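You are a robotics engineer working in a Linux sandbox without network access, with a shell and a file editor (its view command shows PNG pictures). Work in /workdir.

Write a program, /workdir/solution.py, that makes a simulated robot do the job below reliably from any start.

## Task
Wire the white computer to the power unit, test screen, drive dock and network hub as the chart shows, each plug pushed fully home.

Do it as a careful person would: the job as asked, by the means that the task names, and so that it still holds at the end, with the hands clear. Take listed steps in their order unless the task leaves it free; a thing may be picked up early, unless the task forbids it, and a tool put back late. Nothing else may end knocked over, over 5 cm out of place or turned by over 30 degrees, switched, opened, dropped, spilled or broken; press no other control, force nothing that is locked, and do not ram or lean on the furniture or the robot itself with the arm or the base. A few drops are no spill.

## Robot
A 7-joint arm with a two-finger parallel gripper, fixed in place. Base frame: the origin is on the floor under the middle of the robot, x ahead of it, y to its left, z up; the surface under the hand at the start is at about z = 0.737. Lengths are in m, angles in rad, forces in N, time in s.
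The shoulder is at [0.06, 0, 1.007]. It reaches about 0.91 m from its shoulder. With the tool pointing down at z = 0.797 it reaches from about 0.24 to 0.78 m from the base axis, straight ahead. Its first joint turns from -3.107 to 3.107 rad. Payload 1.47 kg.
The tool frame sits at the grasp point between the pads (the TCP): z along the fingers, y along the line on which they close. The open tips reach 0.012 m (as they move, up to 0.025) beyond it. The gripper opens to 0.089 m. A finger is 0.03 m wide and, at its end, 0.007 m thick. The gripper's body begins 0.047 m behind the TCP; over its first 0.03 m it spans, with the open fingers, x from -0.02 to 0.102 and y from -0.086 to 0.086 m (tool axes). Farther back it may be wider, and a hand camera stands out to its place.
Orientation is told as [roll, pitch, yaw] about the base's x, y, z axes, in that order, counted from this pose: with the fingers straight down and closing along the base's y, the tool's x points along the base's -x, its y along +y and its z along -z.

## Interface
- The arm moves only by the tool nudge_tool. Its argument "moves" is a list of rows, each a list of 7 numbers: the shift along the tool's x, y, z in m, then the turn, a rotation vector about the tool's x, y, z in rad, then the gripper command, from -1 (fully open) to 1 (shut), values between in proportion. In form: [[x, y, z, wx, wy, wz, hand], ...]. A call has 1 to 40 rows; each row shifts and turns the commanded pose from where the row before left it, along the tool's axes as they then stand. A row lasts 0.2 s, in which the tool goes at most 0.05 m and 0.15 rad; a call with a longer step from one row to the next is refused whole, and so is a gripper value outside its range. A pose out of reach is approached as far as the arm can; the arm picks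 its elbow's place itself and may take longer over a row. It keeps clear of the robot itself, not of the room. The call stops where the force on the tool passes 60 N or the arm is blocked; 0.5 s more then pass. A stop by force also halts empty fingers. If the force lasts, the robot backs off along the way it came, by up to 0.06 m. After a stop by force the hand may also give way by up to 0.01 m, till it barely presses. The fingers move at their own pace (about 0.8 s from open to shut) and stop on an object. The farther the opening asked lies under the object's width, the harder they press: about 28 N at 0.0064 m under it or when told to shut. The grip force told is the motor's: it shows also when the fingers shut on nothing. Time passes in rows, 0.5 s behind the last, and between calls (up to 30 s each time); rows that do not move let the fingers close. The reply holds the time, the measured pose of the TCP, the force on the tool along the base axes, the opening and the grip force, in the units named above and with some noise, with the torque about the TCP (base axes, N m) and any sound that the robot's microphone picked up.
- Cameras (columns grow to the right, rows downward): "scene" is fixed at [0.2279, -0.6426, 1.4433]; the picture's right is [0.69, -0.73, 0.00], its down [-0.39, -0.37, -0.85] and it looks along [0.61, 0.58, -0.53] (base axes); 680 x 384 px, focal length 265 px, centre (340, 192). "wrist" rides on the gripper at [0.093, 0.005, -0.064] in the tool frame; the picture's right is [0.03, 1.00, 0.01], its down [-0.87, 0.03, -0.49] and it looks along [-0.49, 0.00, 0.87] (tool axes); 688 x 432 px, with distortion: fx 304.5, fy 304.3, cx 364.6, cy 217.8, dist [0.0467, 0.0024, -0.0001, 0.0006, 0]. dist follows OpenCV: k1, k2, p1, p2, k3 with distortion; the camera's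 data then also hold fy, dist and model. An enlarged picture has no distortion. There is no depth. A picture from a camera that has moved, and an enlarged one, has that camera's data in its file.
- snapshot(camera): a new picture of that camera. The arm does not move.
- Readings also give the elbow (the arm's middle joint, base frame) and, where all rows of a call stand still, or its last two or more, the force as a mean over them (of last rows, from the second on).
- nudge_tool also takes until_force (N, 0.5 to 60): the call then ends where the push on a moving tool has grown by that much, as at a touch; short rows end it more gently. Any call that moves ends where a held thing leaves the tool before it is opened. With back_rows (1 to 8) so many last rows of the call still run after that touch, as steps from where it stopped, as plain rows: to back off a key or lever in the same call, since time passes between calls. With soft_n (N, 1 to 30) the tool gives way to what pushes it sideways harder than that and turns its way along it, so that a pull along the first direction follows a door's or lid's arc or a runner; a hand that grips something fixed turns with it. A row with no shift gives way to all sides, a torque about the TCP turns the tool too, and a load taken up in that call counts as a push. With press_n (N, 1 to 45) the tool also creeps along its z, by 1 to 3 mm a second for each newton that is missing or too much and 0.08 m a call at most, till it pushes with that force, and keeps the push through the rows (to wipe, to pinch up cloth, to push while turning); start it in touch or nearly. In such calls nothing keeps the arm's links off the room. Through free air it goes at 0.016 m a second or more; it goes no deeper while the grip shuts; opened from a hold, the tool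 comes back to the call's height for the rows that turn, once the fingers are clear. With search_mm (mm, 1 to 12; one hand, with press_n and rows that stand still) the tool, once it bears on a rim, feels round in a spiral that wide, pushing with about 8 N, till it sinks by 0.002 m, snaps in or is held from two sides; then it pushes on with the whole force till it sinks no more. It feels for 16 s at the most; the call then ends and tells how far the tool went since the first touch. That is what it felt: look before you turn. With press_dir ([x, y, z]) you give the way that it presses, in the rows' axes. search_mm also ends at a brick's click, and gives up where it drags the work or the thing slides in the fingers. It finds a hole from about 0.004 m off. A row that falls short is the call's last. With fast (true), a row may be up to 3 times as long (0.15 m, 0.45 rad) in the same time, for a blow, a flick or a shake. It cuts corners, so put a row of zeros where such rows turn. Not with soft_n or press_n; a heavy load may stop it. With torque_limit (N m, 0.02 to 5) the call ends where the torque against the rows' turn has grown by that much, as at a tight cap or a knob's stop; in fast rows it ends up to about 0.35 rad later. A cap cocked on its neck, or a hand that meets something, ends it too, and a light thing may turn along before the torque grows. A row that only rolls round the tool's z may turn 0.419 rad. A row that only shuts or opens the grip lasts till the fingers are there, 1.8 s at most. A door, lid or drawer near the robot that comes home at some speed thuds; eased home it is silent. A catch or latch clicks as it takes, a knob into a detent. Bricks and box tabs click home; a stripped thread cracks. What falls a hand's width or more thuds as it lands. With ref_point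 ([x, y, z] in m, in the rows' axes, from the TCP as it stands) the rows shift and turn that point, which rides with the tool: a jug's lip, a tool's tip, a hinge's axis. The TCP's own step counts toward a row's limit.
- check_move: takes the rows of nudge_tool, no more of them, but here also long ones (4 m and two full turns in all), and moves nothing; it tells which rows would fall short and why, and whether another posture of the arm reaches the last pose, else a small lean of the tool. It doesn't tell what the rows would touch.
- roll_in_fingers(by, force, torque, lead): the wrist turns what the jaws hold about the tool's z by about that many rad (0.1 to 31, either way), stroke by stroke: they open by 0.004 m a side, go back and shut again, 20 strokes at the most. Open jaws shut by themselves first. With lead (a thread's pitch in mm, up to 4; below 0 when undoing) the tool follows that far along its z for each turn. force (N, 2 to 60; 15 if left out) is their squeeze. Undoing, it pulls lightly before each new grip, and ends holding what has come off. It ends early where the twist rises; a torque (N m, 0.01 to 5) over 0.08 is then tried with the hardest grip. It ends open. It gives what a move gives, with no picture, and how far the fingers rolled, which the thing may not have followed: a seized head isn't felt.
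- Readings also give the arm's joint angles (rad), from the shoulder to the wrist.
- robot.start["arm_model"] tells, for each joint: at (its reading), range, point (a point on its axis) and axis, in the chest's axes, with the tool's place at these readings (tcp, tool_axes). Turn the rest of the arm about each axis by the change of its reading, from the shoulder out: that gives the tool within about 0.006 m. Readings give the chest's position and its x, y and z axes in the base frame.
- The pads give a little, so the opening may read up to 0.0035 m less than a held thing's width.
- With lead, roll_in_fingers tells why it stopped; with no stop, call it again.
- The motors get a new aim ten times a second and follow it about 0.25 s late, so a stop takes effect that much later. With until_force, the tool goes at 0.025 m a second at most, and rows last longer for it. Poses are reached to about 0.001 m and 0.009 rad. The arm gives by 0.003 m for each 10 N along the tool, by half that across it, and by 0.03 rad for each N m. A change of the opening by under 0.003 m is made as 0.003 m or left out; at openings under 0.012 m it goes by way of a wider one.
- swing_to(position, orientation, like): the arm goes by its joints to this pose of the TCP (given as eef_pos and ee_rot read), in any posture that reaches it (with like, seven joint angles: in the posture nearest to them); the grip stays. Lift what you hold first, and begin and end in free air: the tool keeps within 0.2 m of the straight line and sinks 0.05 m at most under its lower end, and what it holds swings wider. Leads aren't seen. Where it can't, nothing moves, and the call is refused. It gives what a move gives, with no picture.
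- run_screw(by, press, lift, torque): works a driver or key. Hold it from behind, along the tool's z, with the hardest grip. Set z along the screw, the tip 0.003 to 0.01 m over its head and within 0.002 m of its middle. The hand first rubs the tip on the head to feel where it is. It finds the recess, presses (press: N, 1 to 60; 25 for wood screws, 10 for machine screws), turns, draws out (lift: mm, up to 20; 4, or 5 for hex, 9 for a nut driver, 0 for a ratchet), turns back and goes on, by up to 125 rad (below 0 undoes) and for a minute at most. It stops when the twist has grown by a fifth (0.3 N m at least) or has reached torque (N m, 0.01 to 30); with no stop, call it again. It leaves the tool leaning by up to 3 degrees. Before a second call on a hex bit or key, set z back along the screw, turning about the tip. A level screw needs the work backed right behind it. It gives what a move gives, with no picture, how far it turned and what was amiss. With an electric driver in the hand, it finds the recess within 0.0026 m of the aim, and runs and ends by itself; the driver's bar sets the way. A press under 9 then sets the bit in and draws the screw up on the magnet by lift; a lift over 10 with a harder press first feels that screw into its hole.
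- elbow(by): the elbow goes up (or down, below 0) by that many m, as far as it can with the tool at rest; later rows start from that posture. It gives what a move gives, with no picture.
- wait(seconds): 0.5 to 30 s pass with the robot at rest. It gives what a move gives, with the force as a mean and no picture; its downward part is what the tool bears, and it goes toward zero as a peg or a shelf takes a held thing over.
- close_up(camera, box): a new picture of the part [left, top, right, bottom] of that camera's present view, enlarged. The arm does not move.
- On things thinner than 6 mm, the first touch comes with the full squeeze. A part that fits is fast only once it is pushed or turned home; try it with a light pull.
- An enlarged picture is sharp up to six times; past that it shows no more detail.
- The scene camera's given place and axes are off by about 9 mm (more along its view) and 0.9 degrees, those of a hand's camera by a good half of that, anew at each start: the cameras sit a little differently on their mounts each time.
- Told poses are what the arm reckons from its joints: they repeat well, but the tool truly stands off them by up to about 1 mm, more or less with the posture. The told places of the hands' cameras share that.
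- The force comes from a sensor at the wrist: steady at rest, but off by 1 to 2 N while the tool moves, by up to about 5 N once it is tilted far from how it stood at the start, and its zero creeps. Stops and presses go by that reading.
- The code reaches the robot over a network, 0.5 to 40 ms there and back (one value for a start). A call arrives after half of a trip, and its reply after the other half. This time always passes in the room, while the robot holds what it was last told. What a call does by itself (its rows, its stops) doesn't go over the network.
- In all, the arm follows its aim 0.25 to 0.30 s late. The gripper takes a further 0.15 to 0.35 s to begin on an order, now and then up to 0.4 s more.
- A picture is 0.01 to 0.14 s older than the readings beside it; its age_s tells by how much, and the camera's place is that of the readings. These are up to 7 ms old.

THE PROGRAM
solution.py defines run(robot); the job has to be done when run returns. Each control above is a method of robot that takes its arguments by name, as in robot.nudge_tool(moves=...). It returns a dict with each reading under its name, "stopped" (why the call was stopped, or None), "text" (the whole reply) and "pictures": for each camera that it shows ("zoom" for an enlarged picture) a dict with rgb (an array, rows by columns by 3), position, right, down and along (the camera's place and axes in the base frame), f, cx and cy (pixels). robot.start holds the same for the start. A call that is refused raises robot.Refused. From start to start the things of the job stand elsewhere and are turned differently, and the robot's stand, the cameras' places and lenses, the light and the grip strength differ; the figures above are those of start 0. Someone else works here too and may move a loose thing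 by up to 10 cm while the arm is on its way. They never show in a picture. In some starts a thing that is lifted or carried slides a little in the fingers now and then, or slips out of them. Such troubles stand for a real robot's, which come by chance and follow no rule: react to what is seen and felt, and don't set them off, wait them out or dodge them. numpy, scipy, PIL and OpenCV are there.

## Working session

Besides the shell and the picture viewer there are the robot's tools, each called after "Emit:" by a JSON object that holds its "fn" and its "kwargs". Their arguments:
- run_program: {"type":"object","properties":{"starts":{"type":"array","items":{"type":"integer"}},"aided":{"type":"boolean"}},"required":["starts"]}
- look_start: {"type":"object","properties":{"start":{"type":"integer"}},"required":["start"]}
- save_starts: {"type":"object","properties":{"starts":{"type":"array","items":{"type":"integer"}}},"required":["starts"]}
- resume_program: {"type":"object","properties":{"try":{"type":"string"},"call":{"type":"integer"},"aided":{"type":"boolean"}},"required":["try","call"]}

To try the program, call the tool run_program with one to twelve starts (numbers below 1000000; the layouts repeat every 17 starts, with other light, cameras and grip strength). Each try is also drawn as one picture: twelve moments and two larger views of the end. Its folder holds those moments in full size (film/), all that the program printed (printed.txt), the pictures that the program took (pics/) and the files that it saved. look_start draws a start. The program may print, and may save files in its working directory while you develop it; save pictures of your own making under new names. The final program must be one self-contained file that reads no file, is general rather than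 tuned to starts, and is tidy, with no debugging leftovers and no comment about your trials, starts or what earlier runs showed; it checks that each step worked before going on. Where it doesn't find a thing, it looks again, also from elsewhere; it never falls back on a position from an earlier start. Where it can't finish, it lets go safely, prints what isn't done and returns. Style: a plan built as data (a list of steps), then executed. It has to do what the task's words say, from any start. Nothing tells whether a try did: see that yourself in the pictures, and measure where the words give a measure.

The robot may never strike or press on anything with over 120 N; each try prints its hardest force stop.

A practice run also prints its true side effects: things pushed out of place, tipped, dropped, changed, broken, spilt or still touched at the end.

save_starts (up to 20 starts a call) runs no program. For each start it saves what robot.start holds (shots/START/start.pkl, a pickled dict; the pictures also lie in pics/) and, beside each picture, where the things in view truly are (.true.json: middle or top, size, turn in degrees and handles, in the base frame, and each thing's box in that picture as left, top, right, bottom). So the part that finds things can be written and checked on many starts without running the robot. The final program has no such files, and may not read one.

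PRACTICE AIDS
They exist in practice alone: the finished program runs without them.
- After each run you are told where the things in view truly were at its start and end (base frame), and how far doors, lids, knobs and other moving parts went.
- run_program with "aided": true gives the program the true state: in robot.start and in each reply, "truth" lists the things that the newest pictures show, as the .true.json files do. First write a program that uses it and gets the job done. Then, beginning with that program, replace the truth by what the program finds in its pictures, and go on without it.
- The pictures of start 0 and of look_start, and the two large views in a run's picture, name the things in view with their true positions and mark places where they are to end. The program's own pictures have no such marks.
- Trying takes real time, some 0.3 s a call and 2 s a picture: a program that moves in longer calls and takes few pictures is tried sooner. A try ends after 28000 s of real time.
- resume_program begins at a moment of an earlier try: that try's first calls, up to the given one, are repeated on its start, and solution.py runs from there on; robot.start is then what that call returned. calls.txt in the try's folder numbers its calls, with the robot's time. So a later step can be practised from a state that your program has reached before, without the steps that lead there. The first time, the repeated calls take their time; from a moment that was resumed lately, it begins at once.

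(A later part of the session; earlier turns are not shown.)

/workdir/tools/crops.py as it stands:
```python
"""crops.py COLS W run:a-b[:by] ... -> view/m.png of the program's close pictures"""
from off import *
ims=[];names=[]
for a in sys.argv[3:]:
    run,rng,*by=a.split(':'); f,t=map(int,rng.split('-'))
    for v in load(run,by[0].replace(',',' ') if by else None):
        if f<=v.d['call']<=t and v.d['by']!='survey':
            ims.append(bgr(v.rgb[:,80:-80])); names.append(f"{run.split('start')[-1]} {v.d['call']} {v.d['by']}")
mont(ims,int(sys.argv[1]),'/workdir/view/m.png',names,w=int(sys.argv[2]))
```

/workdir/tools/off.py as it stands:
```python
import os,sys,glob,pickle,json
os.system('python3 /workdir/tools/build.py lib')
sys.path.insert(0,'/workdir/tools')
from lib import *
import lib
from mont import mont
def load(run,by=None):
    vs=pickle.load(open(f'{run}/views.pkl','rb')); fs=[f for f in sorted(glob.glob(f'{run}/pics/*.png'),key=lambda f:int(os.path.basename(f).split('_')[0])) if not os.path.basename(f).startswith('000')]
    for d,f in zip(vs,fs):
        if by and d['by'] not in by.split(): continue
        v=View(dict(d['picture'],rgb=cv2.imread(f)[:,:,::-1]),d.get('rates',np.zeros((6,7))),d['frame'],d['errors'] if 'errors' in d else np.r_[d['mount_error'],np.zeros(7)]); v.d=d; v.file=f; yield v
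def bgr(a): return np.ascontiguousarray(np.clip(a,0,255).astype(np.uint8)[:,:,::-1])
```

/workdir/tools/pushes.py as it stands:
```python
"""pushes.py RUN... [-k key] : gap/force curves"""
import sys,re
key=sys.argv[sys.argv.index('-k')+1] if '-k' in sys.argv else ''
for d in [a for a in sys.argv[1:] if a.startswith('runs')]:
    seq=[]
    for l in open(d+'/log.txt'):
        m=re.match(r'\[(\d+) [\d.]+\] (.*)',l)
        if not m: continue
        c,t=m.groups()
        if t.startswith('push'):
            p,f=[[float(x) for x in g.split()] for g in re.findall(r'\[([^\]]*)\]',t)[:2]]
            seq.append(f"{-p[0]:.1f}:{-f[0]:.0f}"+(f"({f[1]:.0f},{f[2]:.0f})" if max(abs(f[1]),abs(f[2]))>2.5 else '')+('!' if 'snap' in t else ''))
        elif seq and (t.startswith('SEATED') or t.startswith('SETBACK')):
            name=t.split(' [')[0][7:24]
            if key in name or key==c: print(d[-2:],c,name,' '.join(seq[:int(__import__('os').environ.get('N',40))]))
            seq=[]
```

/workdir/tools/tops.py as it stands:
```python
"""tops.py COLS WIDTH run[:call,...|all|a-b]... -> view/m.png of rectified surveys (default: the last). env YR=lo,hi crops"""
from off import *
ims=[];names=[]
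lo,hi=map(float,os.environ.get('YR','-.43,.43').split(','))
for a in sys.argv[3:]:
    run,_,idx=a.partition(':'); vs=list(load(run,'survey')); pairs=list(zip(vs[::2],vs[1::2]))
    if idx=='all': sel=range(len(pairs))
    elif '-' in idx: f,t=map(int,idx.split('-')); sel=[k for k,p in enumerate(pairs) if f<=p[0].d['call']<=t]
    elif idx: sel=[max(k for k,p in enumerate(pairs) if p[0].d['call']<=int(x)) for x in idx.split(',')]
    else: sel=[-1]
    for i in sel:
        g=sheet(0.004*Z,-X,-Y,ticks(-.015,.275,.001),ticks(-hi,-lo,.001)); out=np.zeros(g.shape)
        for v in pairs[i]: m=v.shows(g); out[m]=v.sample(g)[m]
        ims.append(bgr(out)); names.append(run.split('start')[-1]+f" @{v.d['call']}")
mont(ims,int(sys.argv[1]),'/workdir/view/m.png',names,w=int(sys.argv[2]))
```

Emit:
{"fn": "run_program", "kwargs": {"starts": [0,1,2,3,7,8,10,11], "aided": true}}

```text
start 0: the program ran to its end; ended at 524 s after 384 calls; force stops 0; side effects: none; picture: runs/018_start0/film.png
truly, at the start (base frame, m): black lead middle [0.476, 0.214, 0.74]; black plug middle [0.589, 0.364, 0.743], turned -45.0 degrees; black plug middle [0.443, 0.024, 0.743], turned -175.0 degrees; yellow lead middle [0.597, 0.097, 0.74]; yellow plug middle [0.649, 0.278, 0.744], turned -32.0 degrees; yellow plug middle [0.569, -0.096, 0.743], turned 165.0 degrees; white lead middle [0.621, 0.245, 0.74]; white plug middle [0.61, 0.409, 0.742], turned 4.0 degrees; white plug middle [0.634, 0.081, 0.742], turned -175.0 degrees; blue lead middle [0.577, 0.085, 0.74]; blue plug middle [0.562, 0.239, 0.742], turned 23.0 degrees; blue plug middle [0.511, -0.046, 0.742], turned 127.0 degrees
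truly, at the end (base frame, m): black lead middle [0.623, 0.376, 0.755]; black plug middle [0.73, 0.463, 0.773], turned -101.0 degrees; black plug middle [0.686, 0.239, 0.773], turned -101.0 degrees; yellow lead middle [0.543, -0.021, 0.759]; yellow plug middle [0.651, 0.058, 0.774], turned -101.0 degrees; yellow plug middle [0.61, -0.15, 0.773], turned -102.0 degrees; white lead middle [0.616, 0.283, 0.756]; white plug middle [0.706, 0.346, 0.773], turned -104.0 degrees; white plug middle [0.677, 0.196, 0.773], turned -101.0 degrees; blue lead middle [0.566, 0.059, 0.761]; blue plug middle [0.658, 0.104, 0.773], turned -101.0 degrees; blue plug middle [0.632, -0.029, 0.773], turned -102.0 degrees
8

start 1: the program ran to its end; ended at 723 s after 505 calls; force stops 0; side effects: none; picture: runs/018_start1/film.png
truly, at the start (base frame, m): black lead middle [0.402, 0.252, 0.739]; black plug middle [0.359, 0.437, 0.742], turned -4.0 degrees; black plug middle [0.451, 0.072, 0.742], turned -168.0 degrees; yellow lead middle [0.497, 0.181, 0.739]; yellow plug middle [0.469, 0.37, 0.742], turned 35.0 degrees; yellow plug middle [0.504, -0.016, 0.742], turned -174.0 degrees; white lead middle [0.538, 0.326, 0.74]; white plug middle [0.519, 0.487, 0.741], turned 24.0 degrees; white plug middle [0.532, 0.162, 0.744], turned 178.0 degrees; blue lead middle [0.547, 0.154, 0.739]; blue plug middle [0.513, 0.31, 0.741], turned 13.0 degrees; blue plug middle [0.574, -0.002, 0.741], turned -172.0 degrees; blue circuit board middle [0.706, -0.184, 0.756], turned -119.0 degrees; rib rest middle [0.704, -0.187, 0.741], turned -119.0 degrees; cream top shell middle [0.592, -0.306, 0.741], turned -111.0 degrees
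truly, at the end (base frame, m): black lead middle [0.437, 0.505, 0.756]; black plug middle [0.5, 0.625, 0.772], turned -77.0 degrees; black plug middle [0.551, 0.403, 0.772], turned -77.0 degrees; yellow lead middle [0.527, 0.108, 0.757]; yellow plug middle [0.594, 0.223, 0.772], turned -76.0 degrees; yellow plug middle [0.641, 0.016, 0.772], turned -78.0 degrees; white lead middle [0.462, 0.425, 0.756]; white plug middle [0.526, 0.508, 0.771], turned -77.0 degrees; white plug middle [0.56, 0.36, 0.772], turned -79.0 degrees; blue lead middle [0.516, 0.189, 0.758]; blue plug middle [0.581, 0.268, 0.772], turned -77.0 degrees; blue plug middle [0.611, 0.136, 0.771], turned -77.0 degrees
8

start 2: the program ran to its end; ended at 624 s after 435 calls; force stops 0; side effects: none; picture: runs/018_start2/film.png
truly, at the start (base frame, m): black lead middle [0.404, 0.33, 0.739]; black plug middle [0.485, 0.158, 0.741], turned -133.0 degrees; yellow lead middle [0.384, 0.195, 0.739]; yellow plug middle [0.447, 0.377, 0.748], turned -29.0 degrees; yellow plug middle [0.363, 0.0, 0.742], turned 178.0 degrees; white lead middle [0.458, 0.501, 0.738]; white plug middle [0.545, 0.605, 0.741], turned -70.0 degrees; white plug middle [0.478, 0.352, 0.741], turned -142.0 degrees; blue lead middle [0.533, 0.152, 0.738]; blue plug middle [0.554, 0.307, 0.74], turned 2.0 degrees; blue plug middle [0.458, 0.023, 0.74], turned 131.0 degrees; contact cleaner can middle [0.757, -0.088, 0.823], turned -151.0 degrees
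truly, at the end (base frame, m): black lead middle [0.54, 0.42, 0.758]; black plug middle [0.604, 0.571, 0.771], turned -89.0 degrees; black plug middle [0.597, 0.343, 0.771], turned -88.0 degrees; yellow lead middle [0.503, 0.076, 0.753]; yellow plug middle [0.593, 0.16, 0.771], turned -91.0 degrees; yellow plug middle [0.586, -0.052, 0.771], turned -93.0 degrees; white lead middle [0.517, 0.39, 0.766]; white plug middle [0.6, 0.452, 0.771], turned -92.0 degrees; white plug middle [0.595, 0.3, 0.772], turned -91.0 degrees; blue lead middle [0.51, 0.149, 0.757]; blue plug middle [0.592, 0.206, 0.771], turned -92.0 degrees; blue plug middle [0.587, 0.071, 0.77], turned -93.0 degrees
8

start 3: the program ran to its end; ended at 768 s after 565 calls; force stops 0; side effects: none; picture: runs/018_start3/film.png
truly, at the start (base frame, m): black lead middle [0.551, 0.27, 0.739]; black plug middle [0.465, 0.441, 0.742], turned 52.0 degrees; black plug middle [0.552, 0.08, 0.742], turned 164.0 degrees; yellow lead middle [0.5, 0.178, 0.739]; yellow plug middle [0.464, 0.363, 0.742], turned 30.0 degrees; yellow plug middle [0.438, 0.007, 0.742], turned 141.0 degrees; white lead middle [0.515, 0.428, 0.74]; white plug middle [0.496, 0.59, 0.741], turned 13.0 degrees; white plug middle [0.535, 0.265, 0.742], turned -172.0 degrees; blue lead middle [0.605, 0.14, 0.739]; blue plug middle [0.587, 0.299, 0.741], turned 10.0 degrees; blue plug middle [0.604, -0.018, 0.741], turned 176.0 degrees; cream top shell middle [0.483, -0.365, 0.741], turned -116.0 degrees; blue circuit board middle [0.661, -0.307, 0.756], turned -117.0 degrees; rib rest middle [0.66, -0.31, 0.741], turned -117.0 degrees
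truly, at the end (base frame, m): black lead middle [0.555, 0.447, 0.752]; black plug middle [0.646, 0.558, 0.772], turned -91.0 degrees; black plug middle [0.635, 0.331, 0.771], turned -93.0 degrees; yellow lead middle [0.53, 0.053, 0.757]; yellow plug middle [0.627, 0.147, 0.772], turned -93.0 degrees; yellow plug middle [0.615, -0.065, 0.772], turned -94.0 degrees; white lead middle [0.559, 0.38, 0.758]; white plug middle [0.64, 0.439, 0.772], turned -93.0 degrees; white plug middle [0.632, 0.287, 0.772], turned -93.0 degrees; blue lead middle [0.529, 0.156, 0.749]; blue plug middle [0.545, 0.3, 0.741], turned -24.0 degrees; blue plug middle [0.62, 0.058, 0.772], turned -94.0 degrees
7

start 7: the program ran to its end; ended at 757 s after 527 calls; force stops 0; side effects: none; picture: runs/018_start7/film.png
truly, at the start (base frame, m): black lead middle [0.466, 0.376, 0.75]; black plug middle [0.406, 0.561, 0.753], turned 32.0 degrees; black plug middle [0.455, 0.181, 0.753], turned 168.0 degrees; yellow lead middle [0.555, 0.206, 0.752]; yellow plug middle [0.606, 0.387, 0.753], turned 5.0 degrees; yellow plug middle [0.431, 0.062, 0.753], turned 140.0 degrees; white lead middle [0.55, 0.33, 0.75]; white plug middle [0.494, 0.485, 0.752], turned 20.0 degrees; white plug middle [0.606, 0.176, 0.752], turned -160.0 degrees; blue lead middle [0.593, 0.136, 0.75]; blue plug middle [0.586, 0.295, 0.753], turned -2.0 degrees; blue plug middle [0.611, -0.022, 0.752], turned -173.0 degrees
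truly, at the end (base frame, m): black lead middle [0.534, 0.424, 0.763]; black plug middle [0.613, 0.54, 0.782], turned -84.0 degrees; black plug middle [0.634, 0.314, 0.783], turned -85.0 degrees; yellow lead middle [0.569, 0.028, 0.768]; yellow plug middle [0.651, 0.131, 0.783], turned -85.0 degrees; yellow plug middle [0.669, -0.081, 0.783], turned -87.0 degrees; white lead middle [0.555, 0.324, 0.768]; white plug middle [0.624, 0.42, 0.783], turned -83.0 degrees; white plug middle [0.636, 0.268, 0.782], turned -80.0 degrees; blue lead middle [0.571, 0.109, 0.769]; blue plug middle [0.645, 0.176, 0.782], turned -85.0 degrees; blue plug middle [0.657, 0.041, 0.783], turned -85.0 degrees
8

start 8: the program ran to its end; ended at 581 s after 421 calls; force stops 1, the hardest at 60 N; side effects: none; picture: runs/018_start8/film.png
truly, at the start (base frame, m): black lead middle [0.52, 0.283, 0.75]; black plug middle [0.581, 0.447, 0.753], turned -49.0 degrees; black plug middle [0.53, 0.089, 0.753], turned -174.0 degrees; yellow lead middle [0.362, 0.237, 0.747]; yellow plug middle [0.417, 0.415, 0.754], turned -38.0 degrees; yellow plug middle [0.392, 0.048, 0.754], turned -151.0 degrees; white lead middle [0.478, 0.395, 0.75]; white plug middle [0.518, 0.547, 0.753], turned -24.0 degrees; white plug middle [0.497, 0.235, 0.753], turned -165.0 degrees; blue lead middle [0.586, 0.087, 0.75]; blue plug middle [0.588, 0.246, 0.752], turned 6.0 degrees; blue plug middle [0.562, -0.071, 0.752], turned 169.0 degrees
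truly, at the end (base frame, m): black lead middle [0.551, 0.457, 0.764]; black plug middle [0.646, 0.555, 0.783], turned -94.0 degrees; black plug middle [0.629, 0.328, 0.783], turned -95.0 degrees; yellow lead middle [0.415, -0.048, 0.748]; yellow plug middle [0.308, -0.032, 0.623], turned 35.0 degrees; yellow plug middle [0.6, -0.069, 0.783], turned -94.0 degrees; white lead middle [0.55, 0.374, 0.773]; white plug middle [0.638, 0.435, 0.783], turned -94.0 degrees; white plug middle [0.626, 0.284, 0.783], turned -95.0 degrees; blue lead middle [0.532, 0.135, 0.774]; blue plug middle [0.618, 0.19, 0.783], turned -94.0 degrees; blue plug middle [0.607, 0.055, 0.783], turned -95.0 degrees
7

start 10: the program ran to its end; ended at 535 s after 383 calls; force stops 0; side effects: none; picture: runs/018_start10/film.png
truly, at the start (base frame, m): black lead middle [0.417, 0.414, 0.736]; black plug middle [0.415, 0.22, 0.739], turned 167.0 degrees; yellow lead middle [0.492, 0.252, 0.736]; yellow plug middle [0.598, 0.406, 0.739], turned -52.0 degrees; yellow plug middle [0.43, 0.067, 0.739], turned 164.0 degrees; white lead middle [0.47, 0.38, 0.736]; white plug middle [0.484, 0.544, 0.738], turned -3.0 degrees; white plug middle [0.461, 0.215, 0.738], turned 180.0 degrees; blue lead middle [0.503, 0.102, 0.736]; blue plug middle [0.566, 0.246, 0.738], turned -23.0 degrees; blue plug middle [0.499, -0.041, 0.738], turned -143.0 degrees
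truly, at the end (base frame, m): black lead middle [0.506, 0.496, 0.753]; black plug middle [0.6, 0.602, 0.768], turned -90.0 degrees; black plug middle [0.594, 0.375, 0.769], turned -92.0 degrees; yellow lead middle [0.497, 0.095, 0.753]; yellow plug middle [0.591, 0.191, 0.769], turned -94.0 degrees; yellow plug middle [0.585, -0.022, 0.769], turned -92.0 degrees; white lead middle [0.556, 0.342, 0.768]; white plug middle [0.595, 0.481, 0.768], turned -86.0 degrees; white plug middle [0.558, 0.176, 0.773], turned 176.0 degrees; blue lead middle [0.512, 0.178, 0.751]; blue plug middle [0.59, 0.237, 0.768], turned -92.0 degrees; blue plug middle [0.586, 0.1, 0.769], turned -91.0 degrees
7

start 11: the program ran to its end; ended at 526 s after 370 calls; force stops 0; side effects: none; picture: runs/018_start11/film.png
truly, at the start (base frame, m): black lead middle [0.433, 0.282, 0.748]; black plug middle [0.403, 0.479, 0.751], turned 9.0 degrees; black plug middle [0.464, 0.084, 0.751], turned -171.0 degrees; yellow lead middle [0.417, 0.16, 0.748]; yellow plug middle [0.384, 0.35, 0.751], turned 21.0 degrees; yellow plug middle [0.376, -0.025, 0.751], turned 155.0 degrees; white lead middle [0.53, 0.276, 0.748]; white plug middle [0.508, 0.439, 0.75], turned 3.0 degrees; white plug middle [0.54, 0.113, 0.75], turned -179.0 degrees; blue lead middle [0.517, 0.043, 0.747]; blue plug middle [0.492, 0.194, 0.75], turned 23.0 degrees; blue plug middle [0.457, -0.088, 0.75], turned 135.0 degrees
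truly, at the end (base frame, m): black lead middle [0.479, 0.374, 0.763]; black plug middle [0.569, 0.483, 0.78], turned -89.0 degrees; black plug middle [0.569, 0.255, 0.781], turned -90.0 degrees; yellow lead middle [0.482, -0.03, 0.766]; yellow plug middle [0.573, 0.071, 0.78], turned -89.0 degrees; yellow plug middle [0.575, -0.142, 0.781], turned -90.0 degrees; white lead middle [0.488, 0.29, 0.765]; white plug middle [0.569, 0.363, 0.78], turned -90.0 degrees; white plug middle [0.571, 0.211, 0.78], turned -90.0 degrees; blue lead middle [0.491, 0.055, 0.767]; blue plug middle [0.571, 0.117, 0.78], turned -90.0 degrees; blue plug middle [0.572, -0.019, 0.78], turned -90.0 degrees
8
```

```bash
cd /workdir && python3 tools/summ.py runs/018_*
```

```text
018_start0: OK(power 19 V 21N/12 -.8); OK(c 19 V 22N/13 -.8); @117 high; OK(screen VIDEO 13N/9 .0); @154 no grasp; @161 slide whi [-.04 -.06 -1.26] [-.09 .01] [. .03]; @173 high; OK(c VIDEO 17N/10 -.3); OK(dock USB 14N/8 -.2); OK(c USB 2 23N/10 -.0); OK(hub B 20N/11 .1); OK(c NET 24N/12 .0); @380 STOP rise:None
018_start1: OK(power 19 V 12N/7 -.1); OK(c 19 V 13N/9 -.2); @107 no grasp; @112 high; @116 !!white the fingers did not close on the right thing; @130 no grasp; @135 high; @139 !!white the fingers did not close on the right thing; @152 roll .0125; @156 roll .1821; @163 slide whi [-.03 .18 1.75] [-.06 .02] [. .7]; @174 no grasp; @179 high; @183 !!white the fingers did not close on the right thing; @197 no grasp; @202 high; @206 !!white the fingers did not close on the right thing; @219 roll .0295; @223 roll .1456; @227 !!white the lead is no longer where it was; @238 no grasp; @243 high; OK(c VIDEO 16N/10 .8); @327 STOP push:row 4: the arm was blocked (hand on something ou; @331 pressed screen VIDEO .0015; OK(screen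 VIDEO 46N/25 .2); OK(dock USB 10N/7 .3); @380 high; OK(c USB 2 16N/8 .3); OK(hub B 3N/7 -.5); OK(c NET 5N/8 .2)
018_start10: OK(power 19 V 5N/7 -.5); OK(c 19 V 5N/6 -.1); @104 covered; @109 high; OK(c VIDEO 4N/5 .5); @142 covered; @146 !!white the lead is no longer where it was; @158 high; OK(screen VIDEO 5N/6 .5); OK(dock USB 8N/7 -.1); @226 covered; @233 slide blu [-.04 .06 1.07] [-.04 -.09] [. .03]; @243 covered; @250 slide blu [-.05 .06 1.15] [-.03 -.08] [. .03]; @262 high; OK(c USB 2 6N/6 .0); OK(hub B 10N/7 .1); @333 high; OK(c NET 3N/7 -.4); @370 LOST computer VIDEO None
018_start11: OK(power 19 V 17N/11 .1); @74 high; OK(c 19 V 18N/10 .9); OK(screen VIDEO 19N/10 -.2); @150 high; OK(c VIDEO 12N/8 -.2); OK(dock USB 14N/8 -.4); @223 covered; @230 slide blu [-.11 .07 1.36] [-.01 -.03] [-1. .03]; OK(c USB 2 15N/8 .0); OK(hub B 16N/10 -.3); OK(c NET 16N/10 -.1)
018_start2: OK(power 19 V 19N/12 -.7); OK(c 19 V 20N/12 -.1); OK(screen VIDEO 18N/11 -.4); @150 covered; @157 slide whi [-.13 .1 -.85] [-.03 .01] [-.5 .03]; OK(c VIDEO 18N/9 -.1); OK(dock USB 11N/7 .5); @239 covered; @246 slide blu [-.08 .05 1.04] [-.02 -.02] [-.5 .03]; OK(c USB 2 14N/8 -.4); OK(hub B 20N/12 -.4); @333 no plug; @334 drag yel 5 [-.072 .03 ] [-.03 -.07]; @336 STOP close_on:row 10: force; @336 !!yellow the fingers met something on their way down; @347 no plug; @348 drag yel 7 [-.07 .016] [-.03 -.07]; @352 STOP draw_out:row 2: force; @365 covered; @369 !!yellow the lead is no longer where it was; OK(c NET 20N/10 -.6); @431 STOP rise:None
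018_start3: OK(power 19 V 13N/9 .7); OK(c 19 V 15N/9 .3); @123 !!white the lead is no longer where it was; @150 !!white the lead is no longer where it was; @160 roll -.0106; @164 !!white the lead is no longer where it was; @194 slide whi [-.16 .17 -1.88] [ .03 -.07] [1. .03]; @222 high; OK(c VIDEO 15N/9 -.5); @260 high; OK(screen VIDEO 12N/8 .4); @296 no grasp; @300 covered; @307 slide blu [-.03 -.26 -1.58] [-.06 .03] [. .7]; @318 no grasp; @322 covered; @326 !!blue the lead is no longer where it was; @337 no grasp; @341 covered; @345 !!blue the lead is no longer where it was; @356 roll -.0321; @360 roll .021; @364 !!blue the lead is no longer where it was; @375 no grasp; @379 covered; @386 slide blu [-.04 -.26 -1.62] [-.05 .03] [-.5 .03]; @397 no grasp; @401 covered; @408 slide blu [-.07 -.24 -1.75] [-.02 .02] [1. .03]; @419 no grasp; @423 covered; @430 slide blu [-.07 -.23 -1.77] [-.02 .02] [1. .03]; OK(dock USB 13N/7 .1); OK(hub B 11N/8 .3); OK(c NET 9N/8 -.2)
018_start7: OK(power 19 V 15N/10 .1); OK(c 19 V 15N/10 -.2); @110 covered; @115 high; OK(c VIDEO 12N/7 .7); @150 high; OK(screen VIDEO 14N/8 -.1); OK(dock USB 12N/8 -.1); @222 covered; @226 !!blue the lead is no longer where it was; @236 covered; @240 !!blue the lead is no longer where it was; @251 roll .0055; @258 slide blu [-.1 .08 1.41] [-.02 -.04] [-.5 .03]; @268 covered; @275 slide blu [-.11 .05 1.23] [ .01 -.04] [.5 .03]; OK(c USB 2 12N/8 -.1); OK(hub B 12N/8 .5); @365 !!yellow the fingers did not close on the right thing; @383 !!yellow the fingers did not close on the right thing; @397 roll -.1629; @401 !!yellow the lead is no longer where it was; @416 !!yellow the fingers did not close on the right thing; @435 !!yellow the fingers did not close on the right thing; @449 roll -.2727; @453 !!yellow the lead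 is no longer where it was; @482 rim; OK(c NET 20N/13 -.3)
018_start8: OK(power 19 V 20N/12 .7); OK(c 19 V 13N/9 .1); @113 high; OK(screen VIDEO 16N/10 -.0); OK(c VIDEO 17N/10 -.0); @190 no grasp; @194 no grasp; @201 slide blu [-.05 -.31 -1.69] [-.03 .02] [.5 .03]; OK(dock USB 18N/8 -.3); OK(c USB 2 21N/9 -.3); @315 STOP push:row 3: the force on the tool passed its limit at; OK(hub B 40N/14 -.4); @330 no grasp; @330 !!yellow the lead cannot be got at; @339 no grasp; @339 !!yellow the lead cannot be got at; @349 no plug; @350 drag yel 3 [-.224 -.31 ] [.07 .01]; @352 STOP close_on:row 11: force; @352 !!yellow the fingers met something on their way down; @363 no grasp; @363 !!yellow the lead cannot be got at; @372 no grasp; @372 !!yellow the lead cannot be got at; @382 no plug; @383 drag yel 2 [-.234 -.308] [.07 .01]; @385 STOP close_on:row 11: force; @385 !!yellow the fingers met something on their way down; @396 no grasp; @396 !!yellow the lead cannot be got at; @417 STOP rise:None
```

```bash
cd /workdir && tools/py tools/crops.py 7 260 runs/018_start1:109-115 runs/018_start1:270-303:take,regard,plug_in runs/018_start7:357-364 runs/018_start7:428-434 runs/018_start2:330-333 runs/018_start10:140-142 runs/018_start10:366-371 runs/018_start8:295-330:regard,plug_in,inspect; grep -h "mv grip" runs/018_start1/log.txt | grep "^\[\(116\|139\|183\) " | grep -o "F .* w [0-9.]*"; grep -h "mv grip" runs/018_start7/log.txt | grep "^\[\(365\|383\|416\|435\) " | grep -o "F .* w [0-9.]*"; python3 tools/pushes.py runs/018_start8 -k hub;  python3 tools/pushes.py runs/018_start1 -k screen; tools/lg runs/018_start1 270 303 ' mv \|push'; W=330 tools/lg runs/018_start8 314 316 zzz;  tools/lg runs/018_start3 104 120 ' mv \|push' | head -12
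```

```text
F [-0.1 -0.1  0.3] w 0.0224
F [-0.1 -0.1  0.4] w 0.0224
F [-0.  -0.1  0.6] w 0.0224
F [1.4 0.3 4. ] w 0.0
F [1.4 0.4 0.8] w 0.0164
F [1.1 0.2 1. ] w 0.0168
F [1.1 0.2 0.7] w 0.0161
t8 319 hub B 11.6:0 9.9:2 9.0:6 8.7:10 7.9:13 5.9:13 5.7:18 5.7:21 5.7:26 5.7:31 5.5:34 5.4:38 4.8:40 -3.8:13(5,-3)!
t1 332 screen VIDEO 7.2:1 6.8:3 5.9:5 5.4:6 3.4:8 1.7:7! 1.3:2 1.2:4 0.7:8 -0.1:10 -0.3:14 -0.5:17 -0.5:19 -0.5:23 -0.5:25 -0.6:29 -0.6:31 -1.0:34 -1.0:36 -1.0:38 -1.1:42 -1.0:44 -1.1:44 -1.1:45 -0.4:46
270 gap computer VIDEO [-.8 . .] 1.0 TRUE[-.2 -. .8] 0 87
270 SEATED computer VIDEO [.8
277 loose [(np.float32(1.22), ([-.055, .235, .654]))]
281 inspect [-.0564 .2323 .0053 .6325 -.0002 .0125] 1.0 .0001 TRUE[. -.2 -.5] -0 90
281 inspect [-.0574 .234 .0109 .6331 -.0164 2.1426] .7238 .0001 TRUE[-.2 -2.1 -6.1] -0 90
284 hover [-.0001 -.0004 . -.0005 -. .] 1.0
287 regard [-.1 .5 .] [-.008 .0004 -.0005] .7835 TRUE[.4 -.5 -.5] 0 90
292 regard [-.1 .2 .] [-.0075 .0005 -.] .7629 TRUE[.6 -1.1 .1] 0 90
303 gap screen VIDEO [-1.5 .3 -.] 1.0 TRUE[-1.3 . -.2] 0 89
314 mv push [-.0361 -.3048 .0582 .0056 .7845 -.0019] err [-17.8 6.5 -5.] F [-40.7 -.7 2.] w .0152 q [1.5 -1.4 -1.8 2.4 -2.3 .8 1.2] 
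314 push [-4.8 -.2 -.9] [-40.5 .2 .4] [.006 -.005 -.002]
315 mv push [-.0275 -.3049 .0615 .0041 .7995 -.0033] err [-11.2 7.1 -2.4] F [-13. 4.3 -1.3] w .0147 q [1.5 -1.4 -1.8 2.4 -2.4 .8 1.2] STOP stopped in row 3: the force on the tool passed its limit at 60 N (the snap
315 push [3.8 -.3 2.4] [-12.8 5.3 -3.] [.004 .01 -.003] snap
316 mv push [-.0274 -.3049 .0619 .004 .7895 -.0005] err [-.9 . .4] F [-4.2 -.9 1.9] w .0147 q [1.5 -1.4 -1.8 2.4 -2.3 .8 1.2] 
107 inspect [-.1611 .1667 .0062 -1.8948 -.0484 -.0133] 1.0 .0001 TRUE[. -.4 -.1] -0 87
107 inspect [-.1631 .1668 .012 -1.8948 -.0563 .9894] .7267 .0001 TRUE[-.5 1.4 -5.9] -0 87
108 short row 5, 6, 7, 8, 9 (row 5: the arm is stretched; short by .003 m and .07 rad; another posture of the arm reaches the last pose)
109 short row 5, 6, 7, 8, 9 (row 5: the arm is stretched; short by .003 m and .07 rad; another posture of the arm reaches the last pose)
110 short row 4, 5, 6, 7 (row 4: the arm is stretched; short by .03 m and .506 rad; another posture of the arm reaches the last pose)
111 short row 4, 5, 6, 7 (row 4: the arm is stretched; short by .03 m and .506 rad; another posture of the arm reaches the last pose)
111 no route .8
112 short row 5, 6, 7, 8 (row 5: the arm is stretched; short by .008 m and .209 rad; another posture of the arm reaches the last pose)
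113 short row 5, 6, 7, 8 (row 5: the arm is stretched; short by .008 m and .209 rad; another posture of the arm reaches the last pose)
114 short row 4, 5, 6, 7 (row 4: the arm is stretched; short by .022 m and .384 rad; another posture of the arm reaches the last pose)
115 short row 4, 5, 6, 7 (row 4: the arm is stretched; short by .022 m and .384 rad; another posture of the arm reaches the last pose)
115 no route .65
```

View /workdir/view/m.png

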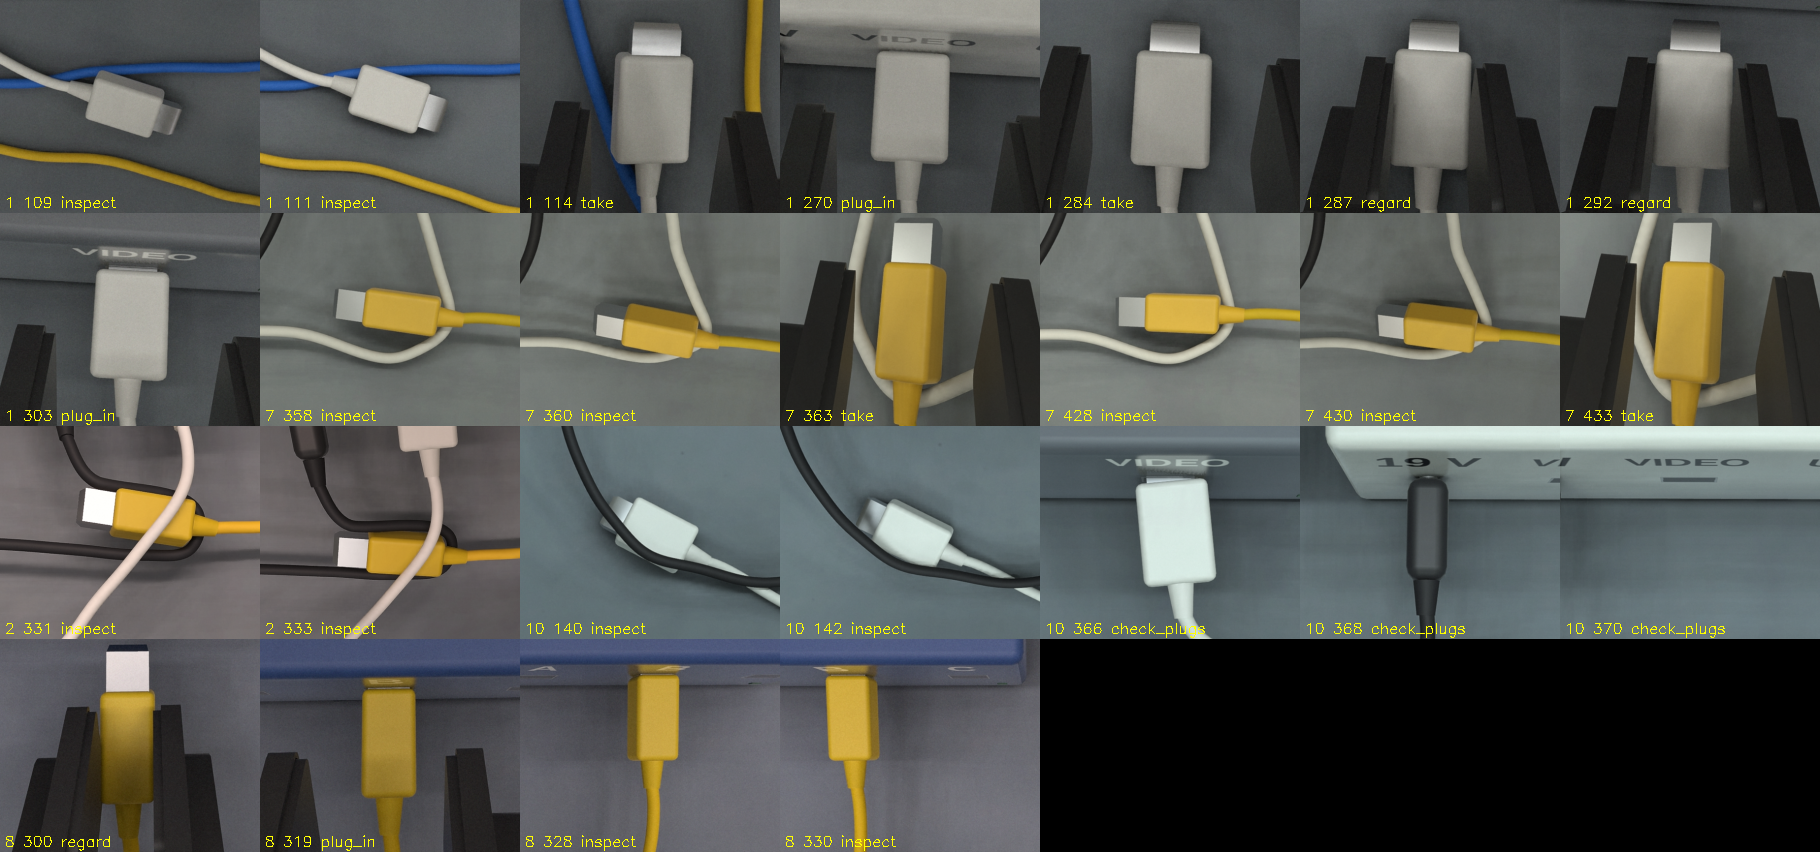

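```bash
cd /workdir && YR=-.2,.38 tools/py tools/tops.py 4 450 runs/018_start10:90-190 runs/018_start10:215-330 runs/018_start2:20-110 runs/018_start2:285,330,360,380 runs/018_start7:100,145,185 runs/018_start3:190,220,440; grep "mv plug_in\|mv push" runs/018_start10/log.txt | awk '{c=substr($1,2)+0; if(c>=160&&c<=180)print}' | grep -o "^\[[0-9]*\|F \[[^]]*\]" | tr '\n' ' ' | sed 's/  */ /g'
```

```text
[164 F [-0. 0.1 0.1] [165 F [0.3 0.5 0. ] [166 F [-0.3 0.3 0.1] [167 F [-0.2 0.5 0. ] [168 F [-0.3 -0. 0.4] [169 F [-0.1 0.1 0. ] [171 F [-0.3 0.4 0.4] [172 F [-0.1 0.1 0.4] [173 F [-1.9 0.7 0.7] [174 F [-3.3 0.6 0.3] [175 F [-4.2 0. 0.9] [176 F [-4.5 0.4 0.5] [177 F [-4.9 0. 0.7] [178 F [-3.2 -0.1 0.3] 
```

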